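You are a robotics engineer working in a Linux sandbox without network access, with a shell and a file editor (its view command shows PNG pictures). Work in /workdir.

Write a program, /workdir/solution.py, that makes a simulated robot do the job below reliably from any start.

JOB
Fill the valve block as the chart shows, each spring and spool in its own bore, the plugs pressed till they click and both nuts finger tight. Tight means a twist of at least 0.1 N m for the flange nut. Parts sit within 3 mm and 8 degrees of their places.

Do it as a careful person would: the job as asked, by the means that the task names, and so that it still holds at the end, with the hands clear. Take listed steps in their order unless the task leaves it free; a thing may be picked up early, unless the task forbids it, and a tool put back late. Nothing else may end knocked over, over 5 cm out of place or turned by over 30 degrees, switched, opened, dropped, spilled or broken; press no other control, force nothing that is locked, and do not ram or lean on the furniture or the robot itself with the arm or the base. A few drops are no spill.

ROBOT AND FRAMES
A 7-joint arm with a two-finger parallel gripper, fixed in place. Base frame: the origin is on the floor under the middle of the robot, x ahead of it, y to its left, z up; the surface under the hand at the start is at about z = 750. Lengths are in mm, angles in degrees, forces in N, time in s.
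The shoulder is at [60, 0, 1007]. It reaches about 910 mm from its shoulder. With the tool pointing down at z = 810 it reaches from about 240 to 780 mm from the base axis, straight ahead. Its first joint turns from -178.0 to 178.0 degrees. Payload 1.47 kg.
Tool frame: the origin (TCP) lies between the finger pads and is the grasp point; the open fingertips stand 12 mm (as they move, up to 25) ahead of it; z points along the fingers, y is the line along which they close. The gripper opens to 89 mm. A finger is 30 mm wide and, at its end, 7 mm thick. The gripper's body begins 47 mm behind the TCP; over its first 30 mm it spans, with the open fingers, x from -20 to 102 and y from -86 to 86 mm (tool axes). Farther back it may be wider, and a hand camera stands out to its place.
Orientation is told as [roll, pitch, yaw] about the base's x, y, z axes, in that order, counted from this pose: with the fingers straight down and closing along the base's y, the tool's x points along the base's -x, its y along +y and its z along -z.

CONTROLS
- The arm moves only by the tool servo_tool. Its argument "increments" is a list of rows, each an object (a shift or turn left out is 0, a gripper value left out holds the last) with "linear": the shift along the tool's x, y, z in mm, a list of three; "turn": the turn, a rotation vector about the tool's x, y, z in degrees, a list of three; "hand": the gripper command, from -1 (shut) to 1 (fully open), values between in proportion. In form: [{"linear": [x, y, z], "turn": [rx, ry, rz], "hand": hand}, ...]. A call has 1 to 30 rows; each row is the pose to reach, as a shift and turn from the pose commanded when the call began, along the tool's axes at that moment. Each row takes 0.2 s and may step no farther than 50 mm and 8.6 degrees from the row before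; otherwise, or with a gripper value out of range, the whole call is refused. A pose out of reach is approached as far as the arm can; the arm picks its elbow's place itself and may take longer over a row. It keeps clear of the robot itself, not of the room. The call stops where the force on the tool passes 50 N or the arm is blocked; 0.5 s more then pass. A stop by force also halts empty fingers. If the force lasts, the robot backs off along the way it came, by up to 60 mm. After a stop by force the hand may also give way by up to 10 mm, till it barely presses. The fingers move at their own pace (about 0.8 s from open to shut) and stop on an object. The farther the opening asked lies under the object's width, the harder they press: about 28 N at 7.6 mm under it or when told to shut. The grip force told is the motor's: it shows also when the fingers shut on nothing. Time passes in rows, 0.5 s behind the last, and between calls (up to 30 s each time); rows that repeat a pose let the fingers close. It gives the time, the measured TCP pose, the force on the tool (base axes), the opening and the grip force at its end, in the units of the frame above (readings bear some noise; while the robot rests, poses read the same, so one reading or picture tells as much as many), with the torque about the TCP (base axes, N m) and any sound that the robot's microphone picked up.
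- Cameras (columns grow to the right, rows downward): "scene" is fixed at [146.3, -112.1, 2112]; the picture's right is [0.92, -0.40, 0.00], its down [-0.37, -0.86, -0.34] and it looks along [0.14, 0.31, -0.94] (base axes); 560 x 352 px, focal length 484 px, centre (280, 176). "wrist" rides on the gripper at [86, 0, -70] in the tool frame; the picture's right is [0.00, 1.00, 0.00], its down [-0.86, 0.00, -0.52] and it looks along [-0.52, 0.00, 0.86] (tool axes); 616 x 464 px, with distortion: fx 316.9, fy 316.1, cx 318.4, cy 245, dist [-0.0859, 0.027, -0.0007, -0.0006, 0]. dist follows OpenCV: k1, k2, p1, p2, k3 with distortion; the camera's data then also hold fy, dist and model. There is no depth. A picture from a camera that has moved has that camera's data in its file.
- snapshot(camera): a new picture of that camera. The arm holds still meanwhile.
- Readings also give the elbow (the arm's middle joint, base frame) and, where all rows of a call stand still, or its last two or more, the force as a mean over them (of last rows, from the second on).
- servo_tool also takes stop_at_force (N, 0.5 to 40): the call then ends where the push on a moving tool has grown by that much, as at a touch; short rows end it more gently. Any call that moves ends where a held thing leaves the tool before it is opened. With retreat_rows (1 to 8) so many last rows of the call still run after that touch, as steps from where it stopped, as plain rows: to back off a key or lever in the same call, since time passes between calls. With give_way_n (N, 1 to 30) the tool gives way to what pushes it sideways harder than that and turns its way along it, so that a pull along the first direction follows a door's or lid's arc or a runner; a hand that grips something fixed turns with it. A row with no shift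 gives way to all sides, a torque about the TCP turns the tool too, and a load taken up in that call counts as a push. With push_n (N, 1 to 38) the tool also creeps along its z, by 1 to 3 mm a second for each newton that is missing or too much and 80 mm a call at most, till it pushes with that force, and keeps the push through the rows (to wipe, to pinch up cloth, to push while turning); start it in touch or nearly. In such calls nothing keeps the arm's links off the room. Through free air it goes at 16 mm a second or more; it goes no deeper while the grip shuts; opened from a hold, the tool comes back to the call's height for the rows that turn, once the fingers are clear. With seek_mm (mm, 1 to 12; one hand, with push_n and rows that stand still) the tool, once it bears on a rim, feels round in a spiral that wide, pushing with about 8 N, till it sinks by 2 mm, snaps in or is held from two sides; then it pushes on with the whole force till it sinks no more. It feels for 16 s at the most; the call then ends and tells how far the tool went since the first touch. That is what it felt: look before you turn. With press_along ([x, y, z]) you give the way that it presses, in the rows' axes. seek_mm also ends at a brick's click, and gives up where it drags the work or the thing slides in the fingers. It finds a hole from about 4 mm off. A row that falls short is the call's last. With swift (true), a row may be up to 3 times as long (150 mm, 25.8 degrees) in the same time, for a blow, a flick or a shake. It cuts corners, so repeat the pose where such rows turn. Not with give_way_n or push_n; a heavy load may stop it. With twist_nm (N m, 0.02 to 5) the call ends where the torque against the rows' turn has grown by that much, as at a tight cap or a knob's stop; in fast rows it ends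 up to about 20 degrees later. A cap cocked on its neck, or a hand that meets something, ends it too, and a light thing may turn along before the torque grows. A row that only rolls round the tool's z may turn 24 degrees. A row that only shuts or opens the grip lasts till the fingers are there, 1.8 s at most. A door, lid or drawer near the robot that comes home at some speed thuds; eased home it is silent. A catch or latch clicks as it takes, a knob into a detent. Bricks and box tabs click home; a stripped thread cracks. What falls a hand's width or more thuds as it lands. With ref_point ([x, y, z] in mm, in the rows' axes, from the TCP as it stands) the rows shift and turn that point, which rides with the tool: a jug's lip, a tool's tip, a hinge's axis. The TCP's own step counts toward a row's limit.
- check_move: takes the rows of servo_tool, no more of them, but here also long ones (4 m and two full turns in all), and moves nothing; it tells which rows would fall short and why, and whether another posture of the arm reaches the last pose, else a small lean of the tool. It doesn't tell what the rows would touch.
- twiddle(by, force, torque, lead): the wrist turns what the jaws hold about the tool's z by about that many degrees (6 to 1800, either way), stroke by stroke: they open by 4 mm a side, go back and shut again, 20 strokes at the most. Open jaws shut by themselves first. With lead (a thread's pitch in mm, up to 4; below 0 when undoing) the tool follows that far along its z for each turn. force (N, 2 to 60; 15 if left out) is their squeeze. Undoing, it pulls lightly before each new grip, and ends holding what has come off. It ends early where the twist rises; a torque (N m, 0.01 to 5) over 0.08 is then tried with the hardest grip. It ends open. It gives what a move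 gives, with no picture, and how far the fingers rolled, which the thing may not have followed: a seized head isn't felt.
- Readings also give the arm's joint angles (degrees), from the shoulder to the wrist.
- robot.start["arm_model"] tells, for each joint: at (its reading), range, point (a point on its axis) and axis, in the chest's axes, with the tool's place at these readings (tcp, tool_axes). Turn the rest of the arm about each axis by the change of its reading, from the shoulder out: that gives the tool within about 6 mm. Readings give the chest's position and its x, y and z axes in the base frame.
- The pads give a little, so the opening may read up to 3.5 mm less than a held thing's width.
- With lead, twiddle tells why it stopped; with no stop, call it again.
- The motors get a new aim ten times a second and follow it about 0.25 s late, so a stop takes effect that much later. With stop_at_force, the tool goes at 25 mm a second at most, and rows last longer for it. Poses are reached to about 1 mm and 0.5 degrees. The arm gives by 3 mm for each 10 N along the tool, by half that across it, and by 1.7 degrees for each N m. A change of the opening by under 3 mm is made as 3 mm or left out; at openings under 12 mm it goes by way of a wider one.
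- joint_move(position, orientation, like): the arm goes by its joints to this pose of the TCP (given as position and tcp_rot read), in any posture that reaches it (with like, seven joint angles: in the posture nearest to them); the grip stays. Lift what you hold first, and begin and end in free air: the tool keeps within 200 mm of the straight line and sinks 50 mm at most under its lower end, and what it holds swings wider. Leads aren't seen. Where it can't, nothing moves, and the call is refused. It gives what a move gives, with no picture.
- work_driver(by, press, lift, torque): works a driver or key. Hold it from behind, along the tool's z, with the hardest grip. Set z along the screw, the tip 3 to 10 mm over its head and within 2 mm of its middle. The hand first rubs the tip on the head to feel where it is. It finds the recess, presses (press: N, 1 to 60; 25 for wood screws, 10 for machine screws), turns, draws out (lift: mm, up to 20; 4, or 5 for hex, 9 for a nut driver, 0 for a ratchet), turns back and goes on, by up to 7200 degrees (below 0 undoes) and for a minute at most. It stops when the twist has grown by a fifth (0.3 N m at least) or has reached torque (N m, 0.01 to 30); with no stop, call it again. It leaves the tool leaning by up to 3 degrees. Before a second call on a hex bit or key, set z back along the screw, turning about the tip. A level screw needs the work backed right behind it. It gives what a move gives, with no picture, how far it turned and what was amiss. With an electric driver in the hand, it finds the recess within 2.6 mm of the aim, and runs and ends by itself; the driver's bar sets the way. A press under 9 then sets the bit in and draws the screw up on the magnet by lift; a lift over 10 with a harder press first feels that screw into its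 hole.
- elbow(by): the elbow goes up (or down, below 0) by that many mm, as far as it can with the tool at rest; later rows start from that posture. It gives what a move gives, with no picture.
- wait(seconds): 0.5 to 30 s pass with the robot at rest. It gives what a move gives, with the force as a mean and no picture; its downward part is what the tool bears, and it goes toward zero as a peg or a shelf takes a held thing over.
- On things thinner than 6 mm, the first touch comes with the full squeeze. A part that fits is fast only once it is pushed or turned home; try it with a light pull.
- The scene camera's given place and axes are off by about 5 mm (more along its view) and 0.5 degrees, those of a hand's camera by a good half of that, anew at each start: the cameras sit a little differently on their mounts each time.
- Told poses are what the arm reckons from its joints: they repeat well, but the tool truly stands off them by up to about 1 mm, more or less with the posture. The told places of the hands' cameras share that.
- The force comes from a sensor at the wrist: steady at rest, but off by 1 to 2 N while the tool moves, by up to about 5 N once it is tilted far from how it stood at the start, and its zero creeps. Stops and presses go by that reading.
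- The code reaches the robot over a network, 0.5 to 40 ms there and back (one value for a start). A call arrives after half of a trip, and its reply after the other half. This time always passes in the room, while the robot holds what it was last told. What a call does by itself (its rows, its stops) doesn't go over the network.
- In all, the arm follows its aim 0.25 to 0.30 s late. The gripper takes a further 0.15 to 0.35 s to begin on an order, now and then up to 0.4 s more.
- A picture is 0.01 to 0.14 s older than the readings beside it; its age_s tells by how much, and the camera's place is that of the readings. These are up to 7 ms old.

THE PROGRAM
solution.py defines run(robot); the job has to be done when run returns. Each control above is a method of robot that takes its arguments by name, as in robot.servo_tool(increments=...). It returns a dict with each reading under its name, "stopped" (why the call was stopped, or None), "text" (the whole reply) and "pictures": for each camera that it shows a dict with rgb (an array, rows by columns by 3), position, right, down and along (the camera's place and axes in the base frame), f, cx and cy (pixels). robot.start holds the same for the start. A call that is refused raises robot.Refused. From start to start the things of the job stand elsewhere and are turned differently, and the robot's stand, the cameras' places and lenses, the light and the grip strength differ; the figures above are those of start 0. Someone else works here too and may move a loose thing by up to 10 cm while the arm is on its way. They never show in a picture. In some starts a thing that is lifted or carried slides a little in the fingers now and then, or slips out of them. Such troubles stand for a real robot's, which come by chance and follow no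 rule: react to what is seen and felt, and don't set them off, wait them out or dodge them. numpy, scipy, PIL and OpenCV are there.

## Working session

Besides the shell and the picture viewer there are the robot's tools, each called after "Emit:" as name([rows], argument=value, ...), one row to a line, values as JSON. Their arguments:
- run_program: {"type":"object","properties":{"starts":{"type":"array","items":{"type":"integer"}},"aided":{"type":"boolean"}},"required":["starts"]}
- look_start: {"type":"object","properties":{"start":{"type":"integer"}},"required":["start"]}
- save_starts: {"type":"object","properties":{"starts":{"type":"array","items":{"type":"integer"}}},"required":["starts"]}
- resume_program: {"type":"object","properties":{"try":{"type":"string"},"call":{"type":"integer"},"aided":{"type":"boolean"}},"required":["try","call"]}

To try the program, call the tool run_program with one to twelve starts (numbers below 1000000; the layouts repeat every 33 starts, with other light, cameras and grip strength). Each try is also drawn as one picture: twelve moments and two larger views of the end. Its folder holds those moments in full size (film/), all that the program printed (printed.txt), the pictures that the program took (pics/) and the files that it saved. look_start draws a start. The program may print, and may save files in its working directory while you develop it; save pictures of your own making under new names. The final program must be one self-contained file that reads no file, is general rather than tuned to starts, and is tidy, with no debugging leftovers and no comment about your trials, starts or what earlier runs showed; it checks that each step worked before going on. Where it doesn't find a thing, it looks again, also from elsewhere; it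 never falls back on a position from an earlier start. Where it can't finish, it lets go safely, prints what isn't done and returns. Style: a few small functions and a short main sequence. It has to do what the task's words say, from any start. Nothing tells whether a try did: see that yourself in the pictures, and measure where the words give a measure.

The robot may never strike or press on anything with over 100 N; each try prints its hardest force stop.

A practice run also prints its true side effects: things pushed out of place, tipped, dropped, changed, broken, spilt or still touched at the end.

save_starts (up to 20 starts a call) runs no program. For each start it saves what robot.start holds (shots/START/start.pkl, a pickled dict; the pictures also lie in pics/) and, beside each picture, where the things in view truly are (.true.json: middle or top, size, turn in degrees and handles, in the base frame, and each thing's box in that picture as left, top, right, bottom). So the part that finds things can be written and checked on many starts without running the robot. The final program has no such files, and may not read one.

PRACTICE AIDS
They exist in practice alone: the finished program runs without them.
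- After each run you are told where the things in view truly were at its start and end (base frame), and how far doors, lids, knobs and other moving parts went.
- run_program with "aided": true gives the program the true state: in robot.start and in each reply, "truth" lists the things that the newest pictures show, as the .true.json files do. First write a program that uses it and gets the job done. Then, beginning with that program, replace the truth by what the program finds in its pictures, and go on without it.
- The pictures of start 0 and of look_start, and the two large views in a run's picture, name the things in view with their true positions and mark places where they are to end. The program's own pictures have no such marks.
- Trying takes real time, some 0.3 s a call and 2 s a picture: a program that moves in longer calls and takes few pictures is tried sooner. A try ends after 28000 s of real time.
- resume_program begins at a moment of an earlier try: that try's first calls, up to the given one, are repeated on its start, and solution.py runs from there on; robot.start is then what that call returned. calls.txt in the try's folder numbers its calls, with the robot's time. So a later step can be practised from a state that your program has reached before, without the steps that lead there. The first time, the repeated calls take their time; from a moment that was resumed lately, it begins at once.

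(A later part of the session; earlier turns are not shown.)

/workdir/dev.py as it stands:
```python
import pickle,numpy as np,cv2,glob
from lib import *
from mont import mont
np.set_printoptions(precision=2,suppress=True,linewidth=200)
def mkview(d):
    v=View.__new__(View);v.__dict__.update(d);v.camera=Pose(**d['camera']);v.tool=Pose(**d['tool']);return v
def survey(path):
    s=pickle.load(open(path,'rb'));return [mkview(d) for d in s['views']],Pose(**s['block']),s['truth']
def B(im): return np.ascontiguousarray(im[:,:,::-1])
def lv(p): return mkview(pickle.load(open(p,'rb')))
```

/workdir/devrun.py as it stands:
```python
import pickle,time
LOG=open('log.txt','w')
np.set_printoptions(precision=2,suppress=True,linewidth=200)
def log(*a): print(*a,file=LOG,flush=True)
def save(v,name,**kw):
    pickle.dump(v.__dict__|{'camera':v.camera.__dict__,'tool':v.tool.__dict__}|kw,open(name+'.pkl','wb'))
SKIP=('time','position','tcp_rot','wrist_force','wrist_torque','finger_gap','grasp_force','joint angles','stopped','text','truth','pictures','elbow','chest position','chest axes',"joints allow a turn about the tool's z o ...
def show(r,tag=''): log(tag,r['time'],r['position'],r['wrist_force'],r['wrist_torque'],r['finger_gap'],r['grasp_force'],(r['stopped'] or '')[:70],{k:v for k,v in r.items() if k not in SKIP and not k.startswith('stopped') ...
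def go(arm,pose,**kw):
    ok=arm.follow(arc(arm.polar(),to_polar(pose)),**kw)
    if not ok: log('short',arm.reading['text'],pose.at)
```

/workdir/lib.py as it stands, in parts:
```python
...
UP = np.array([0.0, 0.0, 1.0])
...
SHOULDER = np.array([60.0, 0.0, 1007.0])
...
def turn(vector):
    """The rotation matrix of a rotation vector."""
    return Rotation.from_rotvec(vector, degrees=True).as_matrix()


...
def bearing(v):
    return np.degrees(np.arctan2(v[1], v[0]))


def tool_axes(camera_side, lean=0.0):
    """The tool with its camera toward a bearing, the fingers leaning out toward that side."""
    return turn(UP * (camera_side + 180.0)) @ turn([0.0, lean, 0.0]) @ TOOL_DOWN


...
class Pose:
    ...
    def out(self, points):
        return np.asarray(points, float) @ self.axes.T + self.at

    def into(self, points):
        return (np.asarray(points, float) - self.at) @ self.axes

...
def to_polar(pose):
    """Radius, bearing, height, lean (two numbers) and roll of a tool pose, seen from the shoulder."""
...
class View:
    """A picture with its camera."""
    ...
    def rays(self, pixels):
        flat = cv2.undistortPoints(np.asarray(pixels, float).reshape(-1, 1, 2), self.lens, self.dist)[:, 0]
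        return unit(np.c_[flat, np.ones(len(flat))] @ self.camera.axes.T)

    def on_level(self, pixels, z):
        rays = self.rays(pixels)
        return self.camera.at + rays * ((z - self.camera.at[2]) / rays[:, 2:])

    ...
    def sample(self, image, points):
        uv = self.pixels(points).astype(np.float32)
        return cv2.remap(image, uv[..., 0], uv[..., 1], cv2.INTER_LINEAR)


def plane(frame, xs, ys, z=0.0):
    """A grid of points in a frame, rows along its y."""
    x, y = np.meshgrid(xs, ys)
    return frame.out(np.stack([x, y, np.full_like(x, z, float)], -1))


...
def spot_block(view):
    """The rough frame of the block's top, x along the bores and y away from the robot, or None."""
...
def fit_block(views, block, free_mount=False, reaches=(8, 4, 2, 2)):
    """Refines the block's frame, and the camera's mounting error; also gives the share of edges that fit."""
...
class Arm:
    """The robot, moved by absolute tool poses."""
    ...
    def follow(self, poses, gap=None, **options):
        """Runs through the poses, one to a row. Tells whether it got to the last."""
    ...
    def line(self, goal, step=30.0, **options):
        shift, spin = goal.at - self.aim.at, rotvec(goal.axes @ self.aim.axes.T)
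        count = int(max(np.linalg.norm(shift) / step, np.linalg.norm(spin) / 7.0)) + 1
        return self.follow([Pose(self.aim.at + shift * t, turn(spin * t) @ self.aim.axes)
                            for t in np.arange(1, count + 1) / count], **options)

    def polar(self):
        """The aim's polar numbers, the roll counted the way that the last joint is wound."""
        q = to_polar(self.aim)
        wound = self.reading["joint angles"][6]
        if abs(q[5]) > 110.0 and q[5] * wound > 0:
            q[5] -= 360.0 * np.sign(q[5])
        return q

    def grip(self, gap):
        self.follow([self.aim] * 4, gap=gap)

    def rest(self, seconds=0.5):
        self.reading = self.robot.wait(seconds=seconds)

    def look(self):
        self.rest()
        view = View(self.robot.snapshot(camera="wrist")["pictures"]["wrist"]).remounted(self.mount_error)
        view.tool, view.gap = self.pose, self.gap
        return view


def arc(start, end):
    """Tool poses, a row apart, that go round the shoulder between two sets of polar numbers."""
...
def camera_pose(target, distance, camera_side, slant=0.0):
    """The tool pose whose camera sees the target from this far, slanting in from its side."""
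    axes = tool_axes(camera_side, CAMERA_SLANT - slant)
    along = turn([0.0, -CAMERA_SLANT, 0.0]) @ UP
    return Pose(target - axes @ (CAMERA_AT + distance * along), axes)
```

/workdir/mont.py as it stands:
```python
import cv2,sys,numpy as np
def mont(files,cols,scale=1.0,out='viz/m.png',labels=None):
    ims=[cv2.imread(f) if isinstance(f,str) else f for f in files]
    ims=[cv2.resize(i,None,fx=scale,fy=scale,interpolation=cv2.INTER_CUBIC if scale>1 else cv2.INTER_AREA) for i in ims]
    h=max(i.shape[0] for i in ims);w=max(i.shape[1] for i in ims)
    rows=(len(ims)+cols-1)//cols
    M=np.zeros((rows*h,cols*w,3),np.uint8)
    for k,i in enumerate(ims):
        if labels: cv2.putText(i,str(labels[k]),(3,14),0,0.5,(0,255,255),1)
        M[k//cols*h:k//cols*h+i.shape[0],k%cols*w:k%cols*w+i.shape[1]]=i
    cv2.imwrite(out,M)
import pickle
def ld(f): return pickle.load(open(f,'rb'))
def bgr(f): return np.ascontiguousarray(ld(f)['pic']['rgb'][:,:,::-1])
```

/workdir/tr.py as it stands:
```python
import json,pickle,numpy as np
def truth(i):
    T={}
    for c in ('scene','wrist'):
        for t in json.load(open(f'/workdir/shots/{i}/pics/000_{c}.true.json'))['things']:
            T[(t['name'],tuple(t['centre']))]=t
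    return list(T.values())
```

View /workdir/viz/m.png

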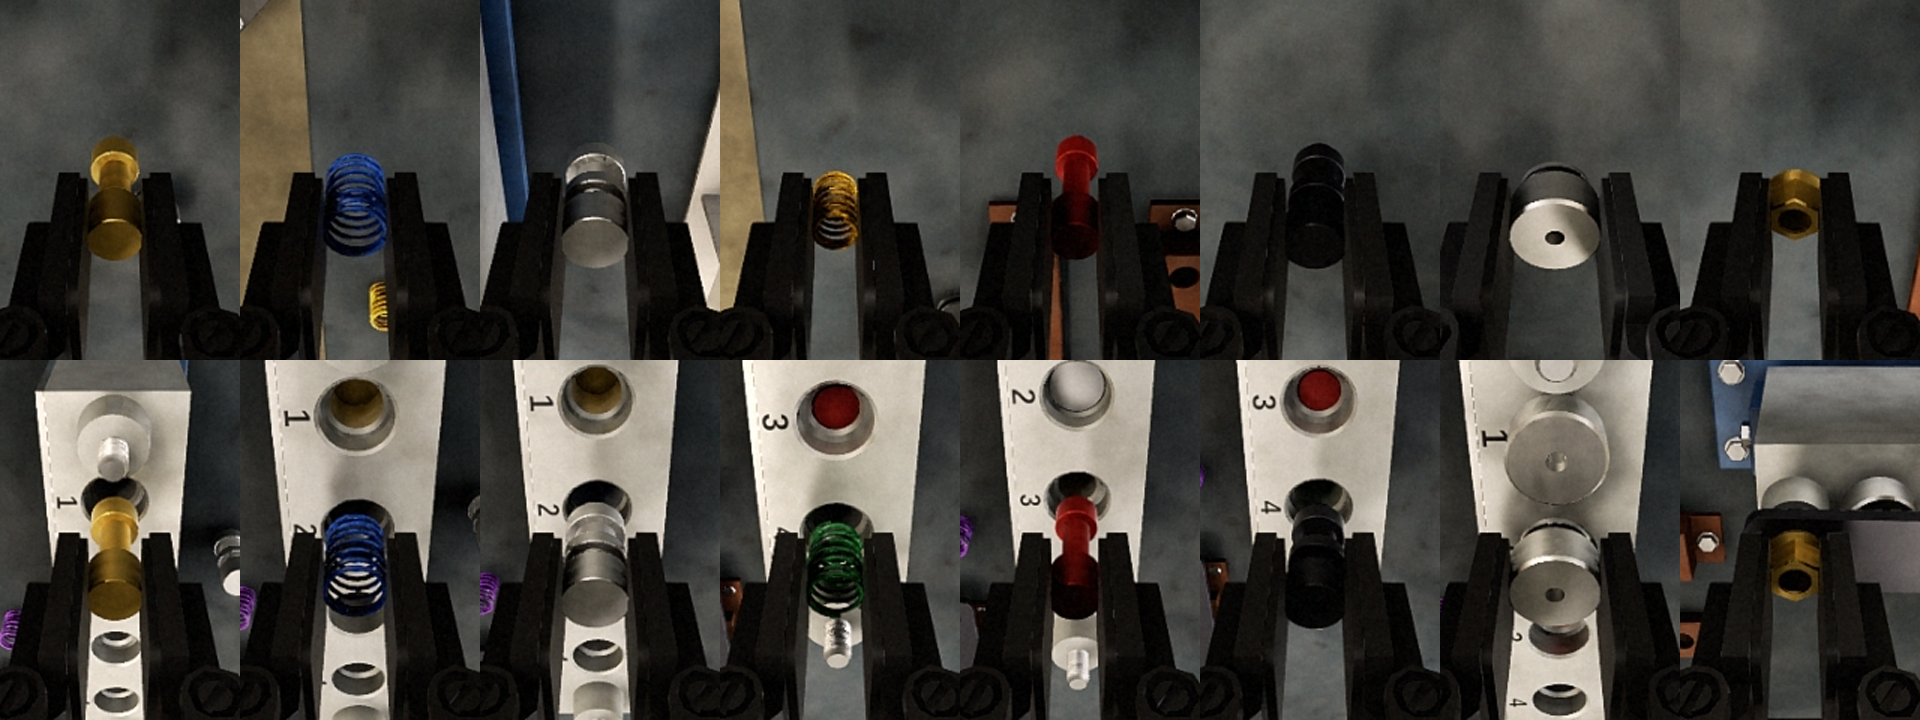

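View /workdir/viz/m2.png

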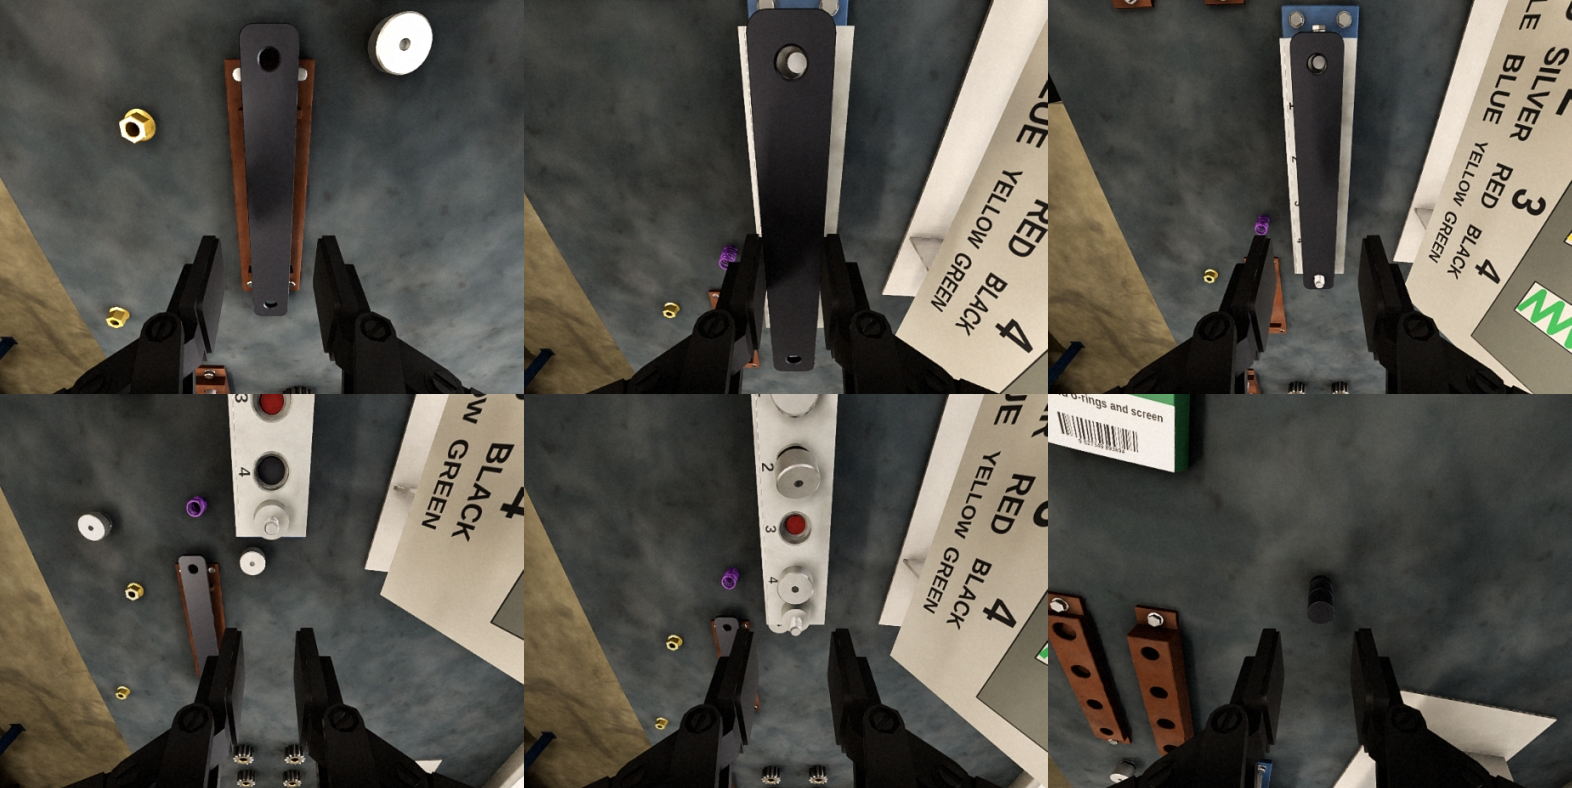

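```bash
cd /workdir
cat > exp5.py <<'E'
def run(robot):
    arm=Arm(robot);t0=time.time()
    T=robot.start['truth']
    bar=[t for t in T if t['name']=='retaining bar'][0]
    back=bar['yaw']+90
    block=Pose(np.array(bar['centre'])+turn(UP*bar['yaw'])@[-225,75,68],turn(UP*bar['yaw']))
    q=arm.polar();q[0]=min(q[0],420);q[5]=0;q[2]=1080
    arm.follow(arc(arm.polar(),q))
    go(arm,camera_pose(block.at,280,back))
    v=[arm.look()]
    block,_,qual=fit_block(v,spot_block(v[0]))
    for s,u in ((-90,0),(-90,70),(90,0)):
        go(arm,Pose(block.out([u,0,115]),tool_axes(back+s)));v.append(arm.look())
    block,m,qual=fit_block(v,block,True,(12,8,4,2,2));log(block.at,bearing(block.axes[:,0]),m,qual)
    arm.mount_error=m
    def shot(p,name):
        go(arm,Pose(np.r_[p.at[:2],max(p.at[2],940)],p.axes));arm.line(p);save(arm.look(),name,block=block.__dict__);arm.line(Pose(np.r_[p.at[:2],max(p.at[2],940)],p.axes))
    for t in T:
        if t['tilt']>45:
            c=np.array(t['centre']);shot(camera_pose(c,160,bearing(c-SHOULDER)+(0 if block.into(c)[1]<0 else 90)),'lying')
    shot(camera_pose(block.out([-230,-90,-70]),230,back),'racks')
    shot(camera_pose(block.out([-230,-90,-70]),240,back-120,45),'racks2')
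    shot(camera_pose(block.out([225,-75,-70]),230,back),'stand')
    shot(camera_pose(block.out([225,-75,-70]),220,back+130,50),'stand2')
    shot(camera_pose(block.out([-110,0,-70]),240,back+100,40),'end1')
    shot(camera_pose(block.out([110,0,-70]),240,back-100,40),'end4')
    arm.grip(14)
    S=robot.start['pictures']['scene'];log(S['position'])
    for k,(s,l) in enumerate(((0,0),(90,0),(-90,0),(0,60))):
        go(arm,Pose(block.out([0,-120,200]),tool_axes(back+s,l)));arm.rest()
        w=View(robot.snapshot(camera='scene')['pictures']['scene']);w.tool=arm.pose;save(w,'g%d'%k)
    go(arm,Pose(block.out([0,-120,250]),tool_axes(back+120,0)));arm.grip(89)
    shot(camera_pose(block.out([0,230,90]),330,back+150,55),'chart')
    shot(camera_pose(block.out([0,230,90]),400,back+100,45),'chart2')
    shot(camera_pose(block.out([0,230,90]),400,back-100,45),'chart3')
E
cat lib.py devrun.py exp5.py > solution.py
```

```text
(no output)
```

Emit:
run_program(starts=[27,16,21,29], aided=true)

```text
start 27: the program ran to its end; ended at 119 s after 78 calls; force stops 1, the hardest at 64 N; side effects: none; picture: runs/008_start27/film.png
truly, at the start (base frame, mm): purple spring middle [466.0, 32.0, 761.0], turned -52.0 degrees; gold spool middle [664.0, 42.0, 757.0], turned 103.0 degrees; blue spring middle [456.0, 126.0, 763.0], turned -103.0 degrees; silver spool middle [394.0, 42.0, 769.0], turned 53.0 degrees; yellow spring middle [580.0, 370.0, 760.0], turned -24.0 degrees; red spool middle [403.0, 234.0, 772.0], turned -70.0 degrees; green spring middle [676.0, 311.0, 762.0], turned 31.0 degrees; black spool middle [433.0, 297.0, 770.0], turned 80.0 degrees; retaining bar middle [535.0, -165.0, 764.0], turned -90.0 degrees; bore plug middle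 [654.0, -306.0, 760.0], turned 30.0 degrees; bore plug middle [692.0, -72.0, 760.0], turned 107.0 degrees; bore plug middle [522.0, -298.0, 760.0], turned -41.0 degrees; bore plug middle [474.0, 74.0, 760.0], turned 157.0 degrees; flange nut middle [646.0, 262.0, 755.0], turned 13.0 degrees; flange nut middle [621.0, -188.0, 755.0], turned 36.0 degrees
truly, at the end (base frame, mm): blue spring middle [456.0, 126.0, 763.0], turned -103.0 degrees; yellow spring middle [580.0, 370.0, 760.0], turned -24.0 degrees; red spool middle [403.0, 234.0, 772.0], turned -70.0 degrees; green spring middle [676.0, 311.0, 762.0], turned 31.0 degrees; black spool middle [433.0, 297.0, 770.0], turned 80.0 degrees; retaining bar middle [535.0, -165.0, 764.0], turned -90.0 degrees; bore plug middle [654.0, -306.0, 760.0], turned 30.0 degrees; bore plug middle [692.0, -72.0, 760.0], turned 107.0 degrees; bore plug middle [522.0, -298.0, 760.0], turned -41.0 degrees; bore plug middle [474.0, 74.0, 760.0], turned 157.0 degrees; flange nut middle [646.0, 262.0, 755.0], turned 13.0 degrees; flange nut middle [621.0, -188.0, 755.0], turned 36.0 degrees; valve chart middle [843.0, 71.0, 908.0], turned -96.0 degrees
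truly, parts that move: blue mailer right outer wall turns from 90 (shut) to 0 (open) degrees: -0 at the start, -0 to -0 on the way, -0 at the end

start 16: the program ran to its end; ended at 117 s after 78 calls; force stops 1, the hardest at 50 N; side effects: none; picture: runs/008_start16/film.png
truly, at the start (base frame, mm): purple spring middle [322.0, 626.0, 761.0], turned -47.0 degrees; gold spool middle [192.0, 461.0, 771.0], turned 162.0 degrees; blue spring middle [426.0, 398.0, 763.0], turned -176.0 degrees; silver spool middle [394.0, 546.0, 759.0], turned -133.0 degrees; yellow spring middle [140.0, 491.0, 760.0], turned 80.0 degrees; red spool middle [457.0, 558.0, 772.0], turned 5.0 degrees; green spring middle [371.0, 258.0, 762.0], turned -56.0 degrees; black spool middle [545.0, 488.0, 770.0], turned 137.0 degrees; retaining bar middle [601.0, 226.0, 764.0], turned -45.0 degrees; bore plug middle [304.0, 377.0, 760.0], turned 19.0 degrees; bore plug middle [719.0, 245.0, 760.0], turned 3.0 degrees; bore plug middle [664.0, 396.0, 760.0], turned -28.0 degrees; bore plug middle [402.0, 327.0, 760.0], turned 7.0 degrees; flange nut middle [581.0, 318.0, 755.0], turned -120.0 degrees; flange nut middle [350.0, 305.0, 755.0], turned 128.0 degrees
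truly, at the end (base frame, mm): blue spring middle [426.0, 398.0, 763.0], turned -176.0 degrees; silver spool middle [394.0, 546.0, 759.0], turned -133.0 degrees; red spool middle [457.0, 558.0, 772.0], turned 5.0 degrees; green spring middle [371.0, 258.0, 762.0], turned -56.0 degrees; black spool middle [545.0, 488.0, 770.0], turned 137.0 degrees; retaining bar middle [601.0, 226.0, 764.0], turned -45.0 degrees; bore plug middle [304.0, 377.0, 760.0], turned 19.0 degrees; bore plug middle [719.0, 245.0, 760.0], turned 3.0 degrees; bore plug middle [664.0, 396.0, 760.0], turned -28.0 degrees; bore plug middle [402.0, 327.0, 760.0], turned 7.0 degrees; flange nut middle [581.0, 318.0, 755.0], turned -120.0 degrees; flange nut middle [350.0, 305.0, 755.0], turned 128.0 degrees; valve chart middle [639.0, 607.0, 908.0], turned -46.0 degrees

start 21: the program ran to its end; ended at 122 s after 78 calls; force stops 0; side effects: none; picture: runs/008_start21/film.png
truly, at the start (base frame, mm): purple spring middle [193.0, 584.0, 761.0], turned 114.0 degrees; gold spool middle [184.0, 674.0, 771.0], turned 78.0 degrees; blue spring middle [192.0, 305.0, 763.0], turned -165.0 degrees; silver spool middle [177.0, 462.0, 769.0], turned 82.0 degrees; yellow spring middle [128.0, 403.0, 760.0], turned -112.0 degrees; red spool middle [289.0, 566.0, 772.0], turned 62.0 degrees; green spring middle [136.0, 656.0, 762.0], turned 102.0 degrees; black spool middle [507.0, 316.0, 758.0], turned 50.0 degrees; retaining bar middle [495.0, 191.0, 764.0], turned -45.0 degrees; bore plug middle [497.0, 18.0, 760.0], turned 162.0 degrees; bore plug middle [279.0, 284.0, 760.0], turned 131.0 degrees; bore plug middle [283.0, 413.0, 760.0], turned -82.0 degrees; bore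 plug middle [545.0, 356.0, 760.0], turned 73.0 degrees; flange nut middle [505.0, 102.0, 755.0], turned 62.0 degrees; flange nut middle [384.0, 296.0, 755.0], turned 14.0 degrees; valve chart middle [504.0, 594.0, 908.0], turned -45.0 degrees
truly, at the end (base frame, mm): gold spool middle [184.0, 674.0, 771.0], turned 78.0 degrees; blue spring middle [192.0, 305.0, 763.0], turned -165.0 degrees; silver spool middle [177.0, 462.0, 769.0], turned 82.0 degrees; red spool middle [289.0, 566.0, 772.0], turned 62.0 degrees; black spool middle [507.0, 316.0, 758.0], turned 50.0 degrees; retaining bar middle [495.0, 191.0, 764.0], turned -45.0 degrees; bore plug middle [497.0, 18.0, 760.0], turned 162.0 degrees; bore plug middle [279.0, 284.0, 760.0], turned 131.0 degrees; bore plug middle [283.0, 413.0, 760.0], turned -82.0 degrees; bore plug middle [545.0, 356.0, 760.0], turned 73.0 degrees; flange nut middle [505.0, 102.0, 755.0], turned 62.0 degrees; flange nut middle [384.0, 296.0, 755.0], turned 14.0 degrees; valve chart middle [504.0, 594.0, 908.0], turned -45.0 degrees
truly, parts that move: blue mailer right inner wall turns from 90 (shut) to 0 (open) degrees: 0 at the start, 0 to 0 on the way, 0 at the end; blue mailer right outer wall turns from 90 (shut) to 0 (open) degrees: -0 at the start, -0 to -0 on the way, -0 at the end

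start 29: the program ran to its end; ended at 114 s after 73 calls; force stops 0; side effects: none; picture: runs/008_start29/film.png
truly, at the start (base frame, mm): purple spring middle [471.0, 286.0, 761.0], turned 100.0 degrees; gold spool middle [429.0, 573.0, 771.0], turned 107.0 degrees; blue spring middle [360.0, 228.0, 763.0], turned -52.0 degrees; silver spool middle [431.0, 539.0, 769.0], turned -77.0 degrees; yellow spring middle [352.0, 329.0, 760.0], turned 130.0 degrees; red spool middle [437.0, 265.0, 772.0], turned 117.0 degrees; green spring middle [507.0, 227.0, 762.0], turned 73.0 degrees; black spool middle [352.0, 423.0, 770.0], turned 112.0 degrees; retaining bar middle [485.0, -15.0, 764.0], turned -90.0 degrees; bore plug middle [428.0, 44.0, 760.0], turned -88.0 degrees; bore plug middle [459.0, 161.0, 760.0], turned -174.0 degrees; bore plug middle [388.0, 153.0, 760.0], turned -97.0 degrees; bore plug middle [575.0, -46.0, 760.0], turned 47.0 degrees; flange nut middle [563.0, 55.0, 755.0], turned 0.0 degrees; flange nut middle [372.0, 99.0, 755.0], turned 9.0 degrees; valve chart middle [777.0, 94.0, 908.0], turned -78.0 degrees
truly, at the end (base frame, mm): purple spring middle [471.0, 286.0, 761.0], turned 100.0 degrees; gold spool middle [429.0, 573.0, 771.0], turned 107.0 degrees; blue spring middle [360.0, 228.0, 763.0], turned -52.0 degrees; silver spool middle [431.0, 539.0, 769.0], turned -77.0 degrees; yellow spring middle [352.0, 329.0, 760.0], turned 130.0 degrees; red spool middle [437.0, 265.0, 772.0], turned 117.0 degrees; green spring middle [507.0, 227.0, 762.0], turned 73.0 degrees; black spool middle [352.0, 423.0, 770.0], turned 112.0 degrees; retaining bar middle [485.0, -15.0, 764.0], turned -90.0 degrees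; bore plug middle [428.0, 44.0, 760.0], turned -88.0 degrees; bore plug middle [459.0, 161.0, 760.0], turned -174.0 degrees; bore plug middle [388.0, 153.0, 760.0], turned -97.0 degrees; bore plug middle [575.0, -46.0, 760.0], turned 47.0 degrees; flange nut middle [563.0, 55.0, 755.0], turned 0.0 degrees; flange nut middle [372.0, 99.0, 755.0], turned 9.0 degrees; valve chart middle [777.0, 94.0, 908.0], turned -78.0 degrees
```

```bash
cd /workdir; for d in $(ls -d runs/*/ | tail -4); do echo $d; grep -v '^[a-z_ ]*:' ${d}log.txt | cut -c1-200 ; done
```

```text
runs/008_start16/
[494.75 438.86 832.06] -44.90779102783005 [ 1.96 -0.6   1.5  -0.04  0.31  0.09] 0.928030303030303
[ 392.4   47.9 1771.1]
out of reach, approached as far as the arm can: row 2 (row 2: the arm is stretched; short by 17.0 mm and 5.0 degrees)
joints allow a turn about the tool's z of: [320.0, -30.0]
out of reach, approached as far as the arm can: row 1 (row 1: the arm is stretched; short by 6.0 mm and 5.0 degrees)
joints allow a turn about the tool's z of: [320.0, -40.0]
runs/008_start21/
[389.29 402.75 831.46] -45.16317943533093 [ -0.78  -2.25 -11.16   0.39  -0.15  -0.01] 0.9292929292929293
[ 498.3 -427.9 1451.8]
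out of reach, approached as far as the arm can: row 5 (row 5: the arm is stretched; short by 17.0 mm and 5.0 degrees)
joints allow a turn about the tool's z of: [300.0, -50.0]
out of reach, approached as far as the arm can: row 1 (row 1: the arm is stretched; short by 5.0 mm and 3.0 degrees)
joints allow a turn about the tool's z of: [290.0, -60.0]
runs/008_start27/
[610.36  59.61 832.88] -89.96473488273475 [-2.89  2.87  4.96  0.45  0.58  0.22] 0.9002525252525253
joints allow a turn about the tool's z of: [100.0, -250.0]
[ 267.  -133.1 1819.9]
out of reach, approached as far as the arm can: row 3 (row 3: joint 1 at its end (1 is at the shoulder); short by 15.0 mm and 4.0 degrees)
joints allow a turn about the tool's z of: [280.0, -70.0]
out of reach, approached as far as the arm can: row 2 (row 2: joint 1 at its end (1 is at the shoulder); short by 8.0 mm and 7.0 degrees)
joints allow a turn about the tool's z of: [270.0, -70.0]
runs/008_start29/
[560.36 210.49 832.52] -89.87544187503417 [-1.38  0.52  2.28  0.25 -0.03 -0.23] 0.9267676767676768
[ -46.4  761.3 1462.8]
out of reach, approached as far as the arm can: row 2 (row 2: the arm is stretched; short by 7.0 mm and 2.0 degrees)
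joints allow a turn about the tool's z of: [300.0, -60.0]
out of reach, approached as far as the arm can: row 2 (row 2: the arm is stretched; short by 7.0 mm and 5.0 degrees)
joints allow a turn about the tool's z of: [290.0, -70.0]
```

```bash
cd /workdir; grep -h -E "^(short|stopped|position|tcp_rot|joint angles|wrist_force)" runs/008_start27/log.txt runs/008_start16/log.txt | cut -c1-150 | head -24; python3 - <<'E'
from dev import *
from tr import truth
ims=[]
for i in (27,16,21):
    v=lv(f'runs/008_start{i}/lying.pkl');t=[t for t in truth(i) if t['tilt']>45][0]
    best=None
    F=Pose(np.array(t['centre']),turn(UP*t['yaw']))
    ims.append(B(v.sample(v.rgb,plane(F,np.arange(-30,30,.125),np.arange(-30,30,.125)))))
v=lv('runs/008_start29/racks.pkl');b=Pose(**v.block)
mont(ims,3,1)
mont([B(lv(f'runs/008_start29/{n}.pkl').rgb) for n in ['racks','racks2','stand','stand2','end1','end4']],3,1,'viz/m2.png')
E
```

```text
short time: 32.5
position: [480.8, 288.7, 936.2]
tcp_rot: [-0.8, 33.0, 179.9]
wrist_force: [0.1, -0.1, -0.4]
joint angles: [22.2, -3.2, 15.9, 135.2, -43.2, 27.2, 73.4]
short time: 110.8
position: [723.2, 160.9, 1099.3]
tcp_rot: [1.8, -20.5, -40.7]
wrist_force: [-0.3, 0.1, 0.4]
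joint angles: [174.9, -51.1, -109.8, 43.1, -69.5, 99.2, -107.1]
short time: 114.4
position: [726.5, 153.7, 1100.7]
tcp_rot: [4.3, -19.2, -48.9]
wrist_force: [-0.3, -0.1, -0.3]
joint angles: [175.4, -58.6, -90.5, 38.4, -88.7, 107.2, -100.7]
short time: 110.0
position: [500.3, 573.6, 1089.7]
tcp_rot: [1.2, -22.3, 9.8]
wrist_force: [-0.2, -0.4, -0.1]
joint angles: [65.7, 54.3, -35.4, 25.0, 15.5, 86.7, -140.3]
short time: 113.3
position: [501.0, 572.3, 1089.7]
tcp_rot: [2.0, -22.0, 8.1]
wrist_force: [-0.4, -0.1, 0.1]
```

View /workdir/viz/m.png

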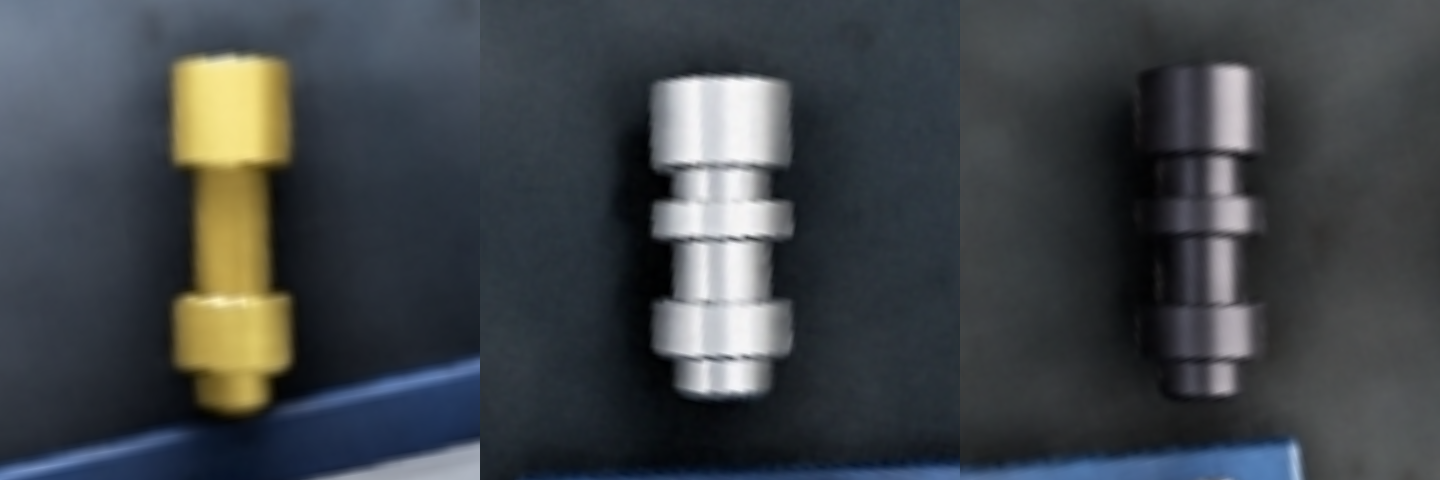

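View /workdir/viz/m2.png

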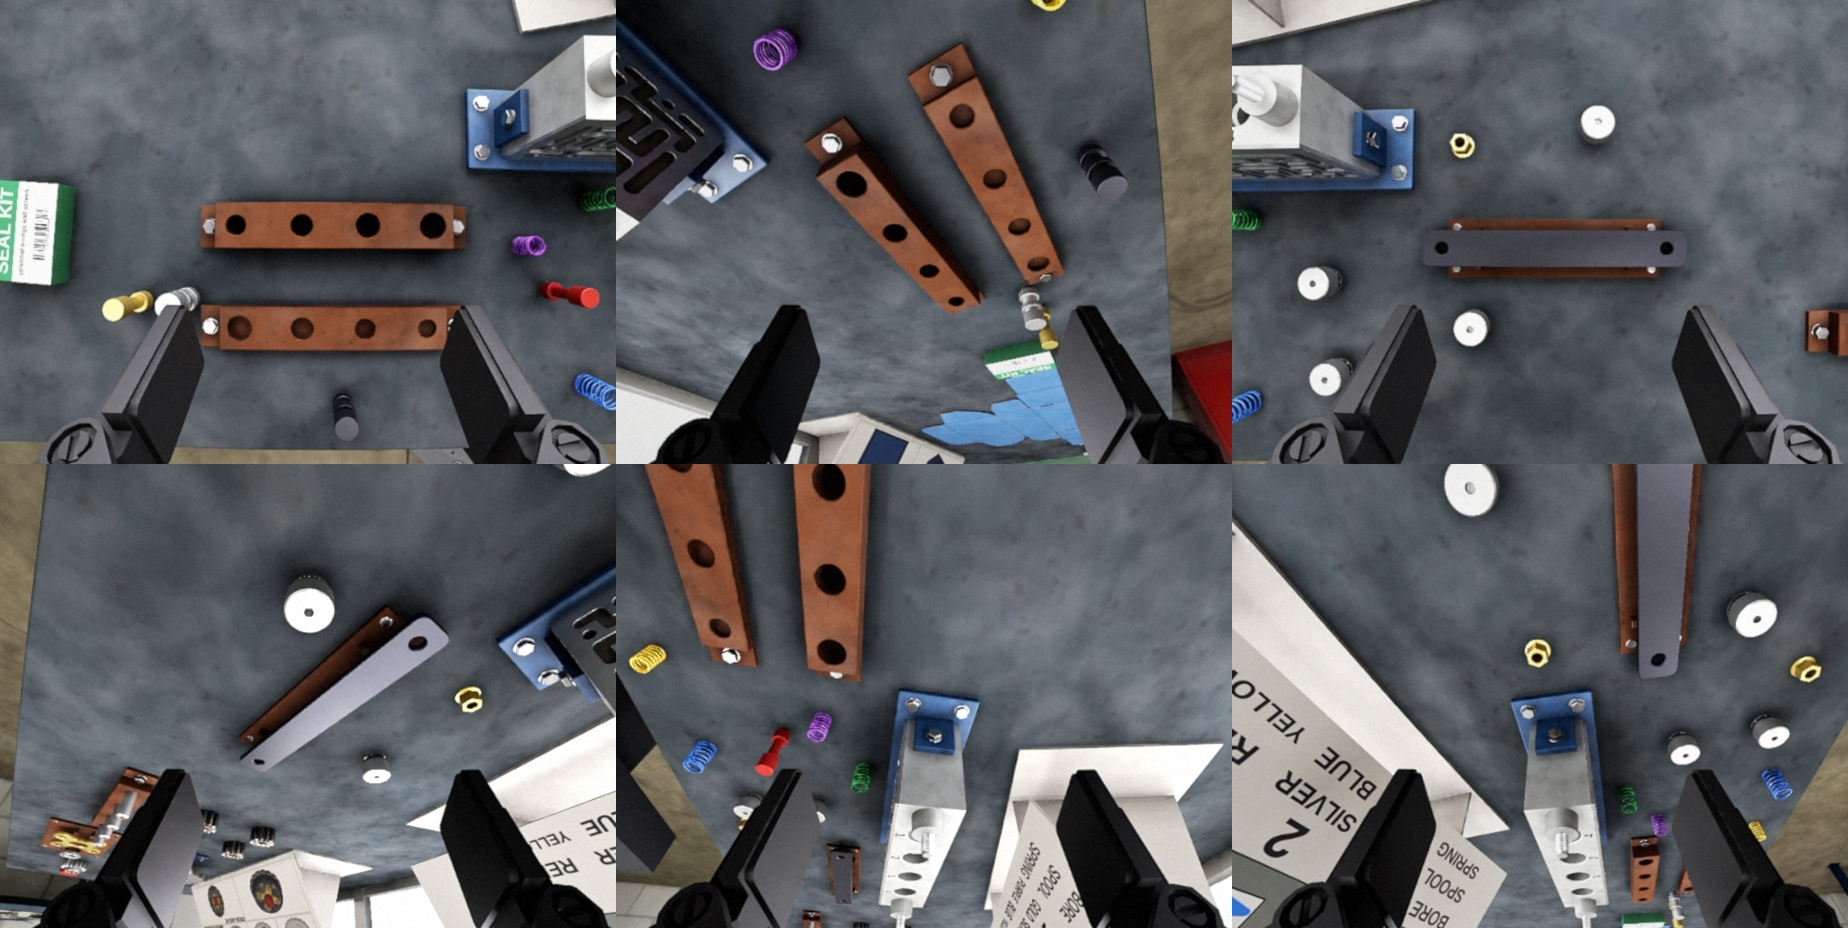

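```bash
cd /workdir; cat >> dev.py <<'E'
def tri(vs,uvs):
    A=np.zeros((3,3));b=np.zeros(3)
    for c,u in zip(vs,uvs):
        v=c.rays(u)[0];M=np.eye(3)-np.outer(v,v);A+=M;b+=M@c.camera.at
    return np.linalg.solve(A,b)
E
python3 - <<'E'
from dev import *
N=['racks','racks2','stand','stand2','end1','end4']
V=[lv(f'runs/008_start29/{n}.pkl') for n in N];b=Pose(**V[0].block);b.at[2]=750;b.axes=turn(UP*-90)
def T(nm,*pts):
    ks=[int(p[0]//616+3*(p[1]//464)) for p in pts]
    print(nm,b.into(tri([V[k] for k in ks],[(p[0]%616,p[1]%464) for p in pts])).round(1))
def L(nm,z,*pts):
    print(nm,z,[b.into(V[int(p[0]//616+3*(p[1]//464))].on_level((p[0]%616,p[1]%464),750+z))[0,:2].round(1).tolist() for p in pts])
T('back hole',(433,225),(851,184),(831,652));T('front hole',(427,328),(961,116),(720,628))
T('back bolt',(459,227),(831,143));T('front bolt',(940,75),(731,656))
T('plate bolt',(481,103),(963,712));T('lug bolt',(510,117),(935,735));T('barhole',(1441,247),(417,641),(1658,659));T('barhole2',(1667,247),(259,762))
L('back top',22,(215,203),(455,203),(455,247),(215,248));L('back plate',4,(200,204),(466,205),(466,247),(200,247))
L('front top',10,(220,306),(447,306),(447,350),(220,350));L('front plate',4,(200,306),(200,346),(907,77),(963,43))
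L('plate',6,(467,89),(467,169),(1414,109),(1414,190),(900,691),(979,699))
L('lug',26,(494,95),(494,146),(1383,113),(1383,163));L('stand',3,(1448,219),(1660,219),(1660,278),(1448,278))
ims=[B(V[3].rgb[110:250,330:470]),B(V[3].rgb[110:250,480:616]),B(V[4].rgb[210:350,250:390]),B(lv('runs/007_start0/bar_open.pkl').rgb[0:140,200:340])]
mont(ims,4,3)
mont([B(lv(f'runs/008_start29/g{k}.pkl').rgb) for k in range(4)]+[B(lv(f'runs/008_start29/{n}.pkl').rgb) for n in ('chart2','chart3')],3,1,'viz/m2.png')
E
```

```text
back hole [-150.8  -74.9   19.3]
front hole [-150.5 -149.9    9. ]
back bolt [-126.9  -75.8    8. ]
front bolt [-127.3 -149.5    5.1]
plate bolt [-104.7   22.5    2.5]
lug bolt [-95.7   2.1  24.3]
barhole [144.6 -74.9  14.6]
barhole2 [305.9 -73.8  15.7]
back top 22 [[-302.7, -60.6], [-135.7, -59.4], [-135.7, -90.2], [-302.4, -91.8]]
back plate 4 [[-320.1, -58.9], [-119.1, -58.2], [-119.2, -90.1], [-319.7, -91.3]]
front top 10 [[-302.5, -134.3], [-136.0, -133.7], [-135.3, -166.6], [-302.7, -167.0]]
front plate 4 [[-319.6, -135.7], [-319.9, -166.2], [-120.0, -134.1], [-120.1, -166.6]]
plate 6 [[-117.6, 31.2], [-119.0, -31.1], [118.5, 30.9], [120.2, -31.5], [-118.5, -28.5], [-121.8, 30.8]]
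lug 26 [[-107.8, 17.2], [-108.8, -19.5], [105.2, 19.5], [106.4, -16.1]]
stand 3 [[145.5, -53.2], [305.3, -52.6], [305.4, -97.2], [145.8, -97.8]]
```

View /workdir/viz/m.png

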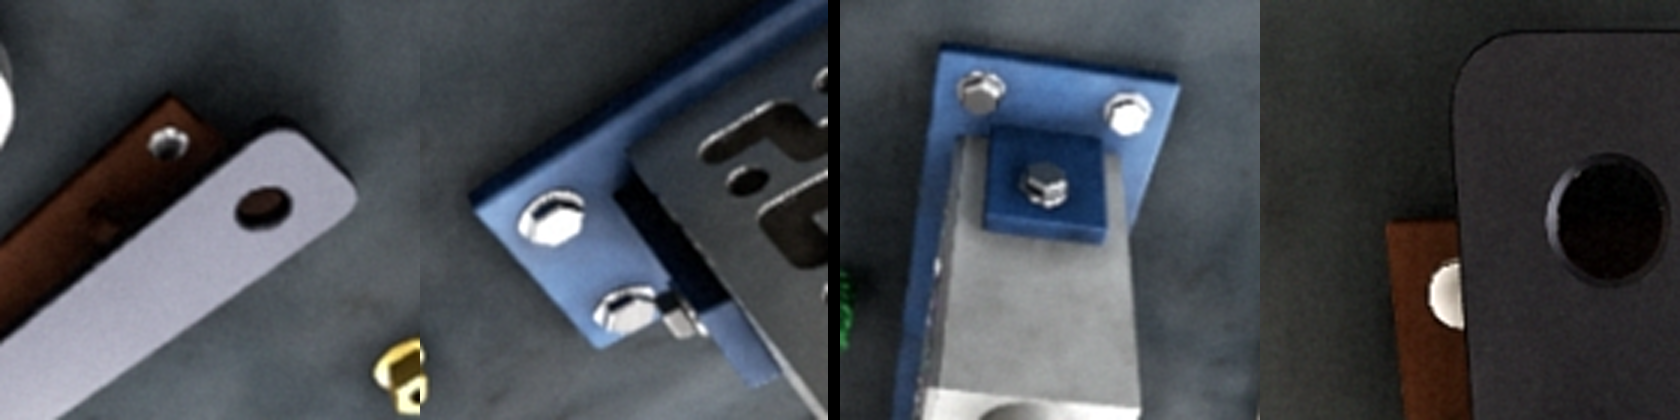

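View /workdir/viz/m2.png

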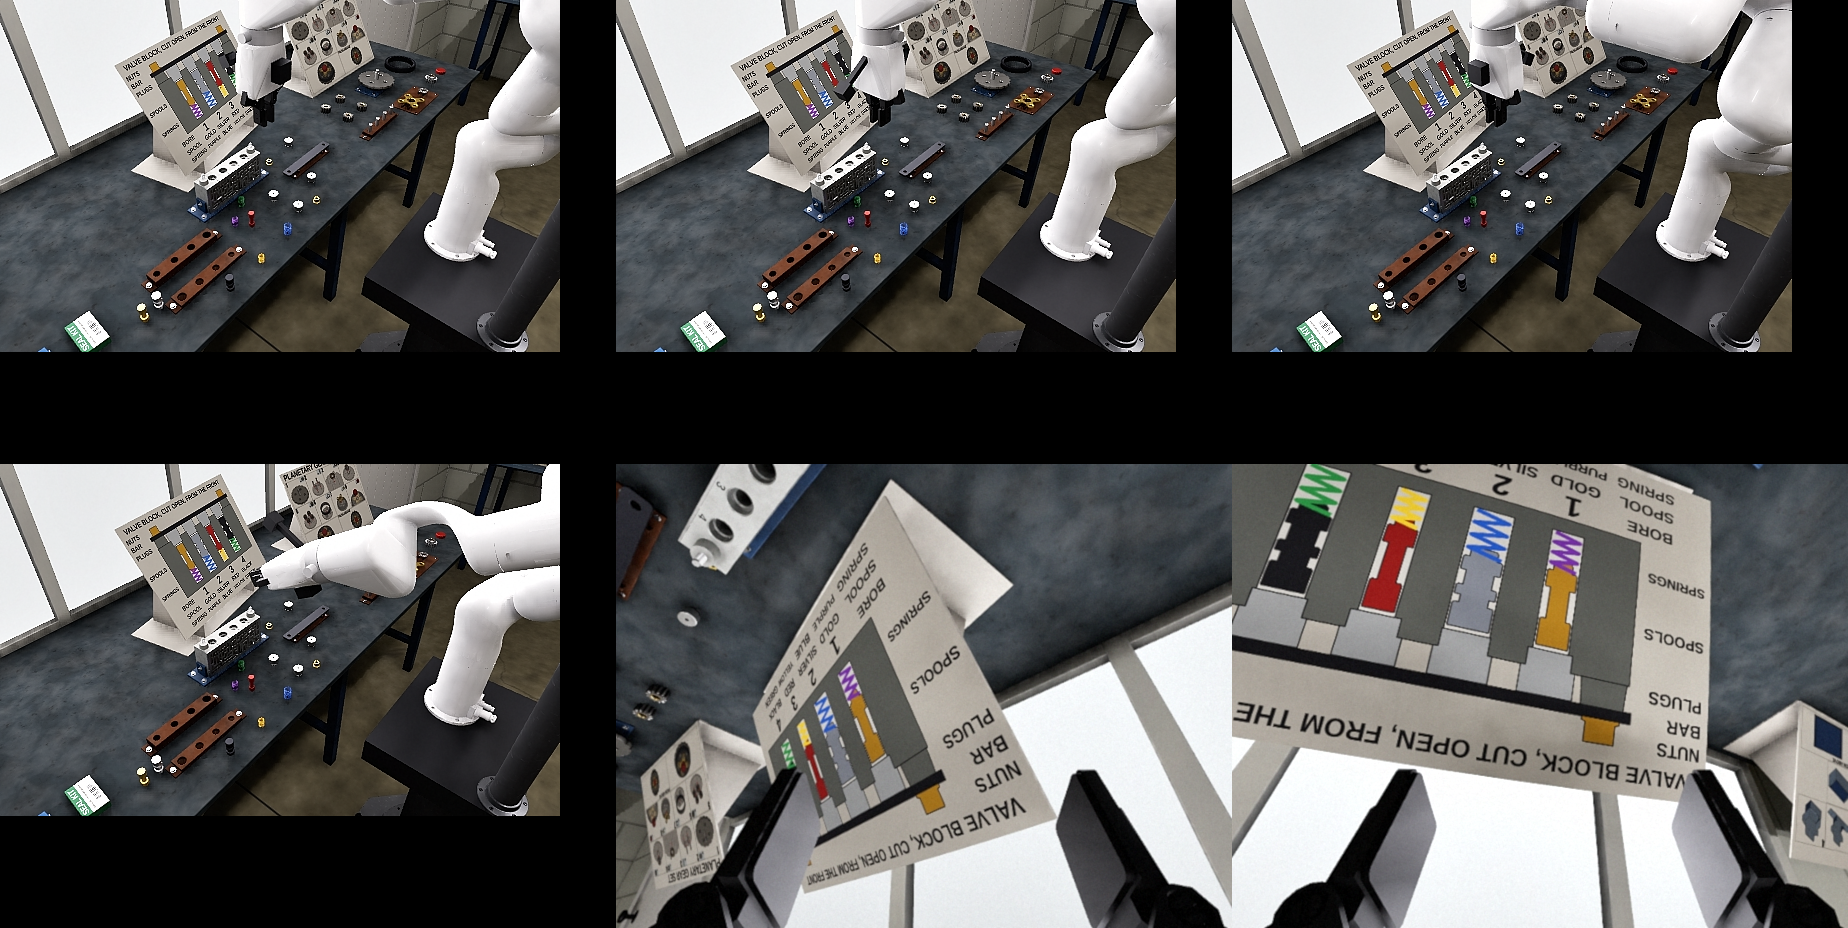

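```bash
cd /workdir; head -20 runs/008_start27/log.txt | cut -c1-250; grep -n "stop" runs/008_start16/log.txt | cut -c1-200| head -3; python3 - <<'E'
from dev import *
for i in (27,16):
    for n in ('lying','racks','racks2'):
        v=lv(f'runs/008_start{i}/{n}.pkl');print(n,v.tool.at,to_polar(v.tool),Pose(**v.block).into(v.tool.at))
mont([B(lv(f'runs/008_start{i}/lying.pkl').rgb) for i in (27,16)],2,.8)
E
grep -v -E "snapshot|wait" runs/008_start27/calls.txt | sed -n 6,14p
```

```text
[610.36  59.61 832.88] -89.96473488273475 [-2.89  2.87  4.96  0.45  0.58  0.22] 0.9002525252525253
short time: 32.5
position: [480.8, 288.7, 936.2]
tcp_rot: [-0.8, 33.0, 179.9]
wrist_force: [0.1, -0.1, -0.4]
wrist_torque: [0.01, -0.01, 0.0]
finger_gap: 88.7
grasp_force: 0.1
joint angles: [22.2, -3.2, 15.9, 135.2, -43.2, 27.2, 73.4]
elbow: [85.8, 25.9, 1302.0]
joints allow a turn about the tool's z of: [100.0, -250.0]
chest position: [-0.0, 0.2, 1006.9]
chest axes: [[1.0, 0.0, 0.0], [0.0, 1.0, 0.0], [0.0, 0.0, 1.0]]
stops so far: 1, the hardest at 64 N [482.92 289.55 940.  ]
[ 267.  -133.1 1819.9]
short time: 110.8
position: [723.2, 160.9, 1099.3]
tcp_rot: [1.8, -20.5, -40.7]
wrist_force: [-0.3, 0.1, 0.4]
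wrist_torque: [0.0, -0.04, 0.0]
16:stops so far: 1, the hardest at 50 N [ 507.52  706.51 1157.44]
30:stops so far: 1, the hardest at 50 N [ 761.87  452.16 1157.44]
lying [667.6   5.  851.7] [607.62   0.47 851.7   30.69   2.93  92.94] [54.64 57.2  18.82]
racks [482.1 289.1 888.6] [511.61  34.41 888.6  -17.86 -25.34 -34.35] [-229.57 -128.12   55.72]
racks2 [484.6 228.5 885.6] [ 482.18   28.29  885.6     6.99  -11.55 -148.4 ] [-168.97 -125.66   52.72]
lying [425.9 526.  822.9] [640.75  55.18 822.9   31.23   2.08  93.48] [-110.28   13.11   -9.16]
racks [242.1 511.4 887.5] [542.85  70.4  887.5  -13.15 -28.3  -25.42] [-230.14 -126.98   55.44]
racks2 [285.6 470.7 884. ] [ 521.97   64.39  884.      9.12  -10.75 -139.3 ] [-170.6  -125.1    51.94]
14 23.8 s servo_tool
15 25.5 s servo_tool
18 27.8 s servo_tool
19 32.5 s servo_tool
20 33.5 s servo_tool
23 35.5 s servo_tool
24 39.9 s servo_tool
25 40.9 s servo_tool
28 43.0 s servo_tool
```

```bash
cd /workdir; python3 - <<'E'
from dev import *
a=lv('runs/008_start29/chart2.pkl');s=lv('runs/008_start29/g0.pkl');c=lv('runs/008_start29/chart3.pkl');e=lv('runs/008_start29/end1.pkl')
F=Pose(np.array([777,94,750.]),turn(UP*-78))
print(F.into(tri([a,s],[(269,33),(186,176)])),F.into(tri([a,s,c],[(440,358),(115,69),(1702-1232,802-464)])),F.into(tri([a,s],[(187,429),(226,9)])))
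print(F.into(a.on_level([(275,16),(397,121)],753)),F.into(tri([a,e],[(269,33),(1028-616,800-464)])))
E
```

```text
[-211.11  -93.45   55.51] [-212.3    54.74  311.69] [245.32  64.18 306.06]
[[-211.29  -92.08    3.  ]
 [-211.98   97.32    3.  ]] [-209.95  -94.6    54.11]
```

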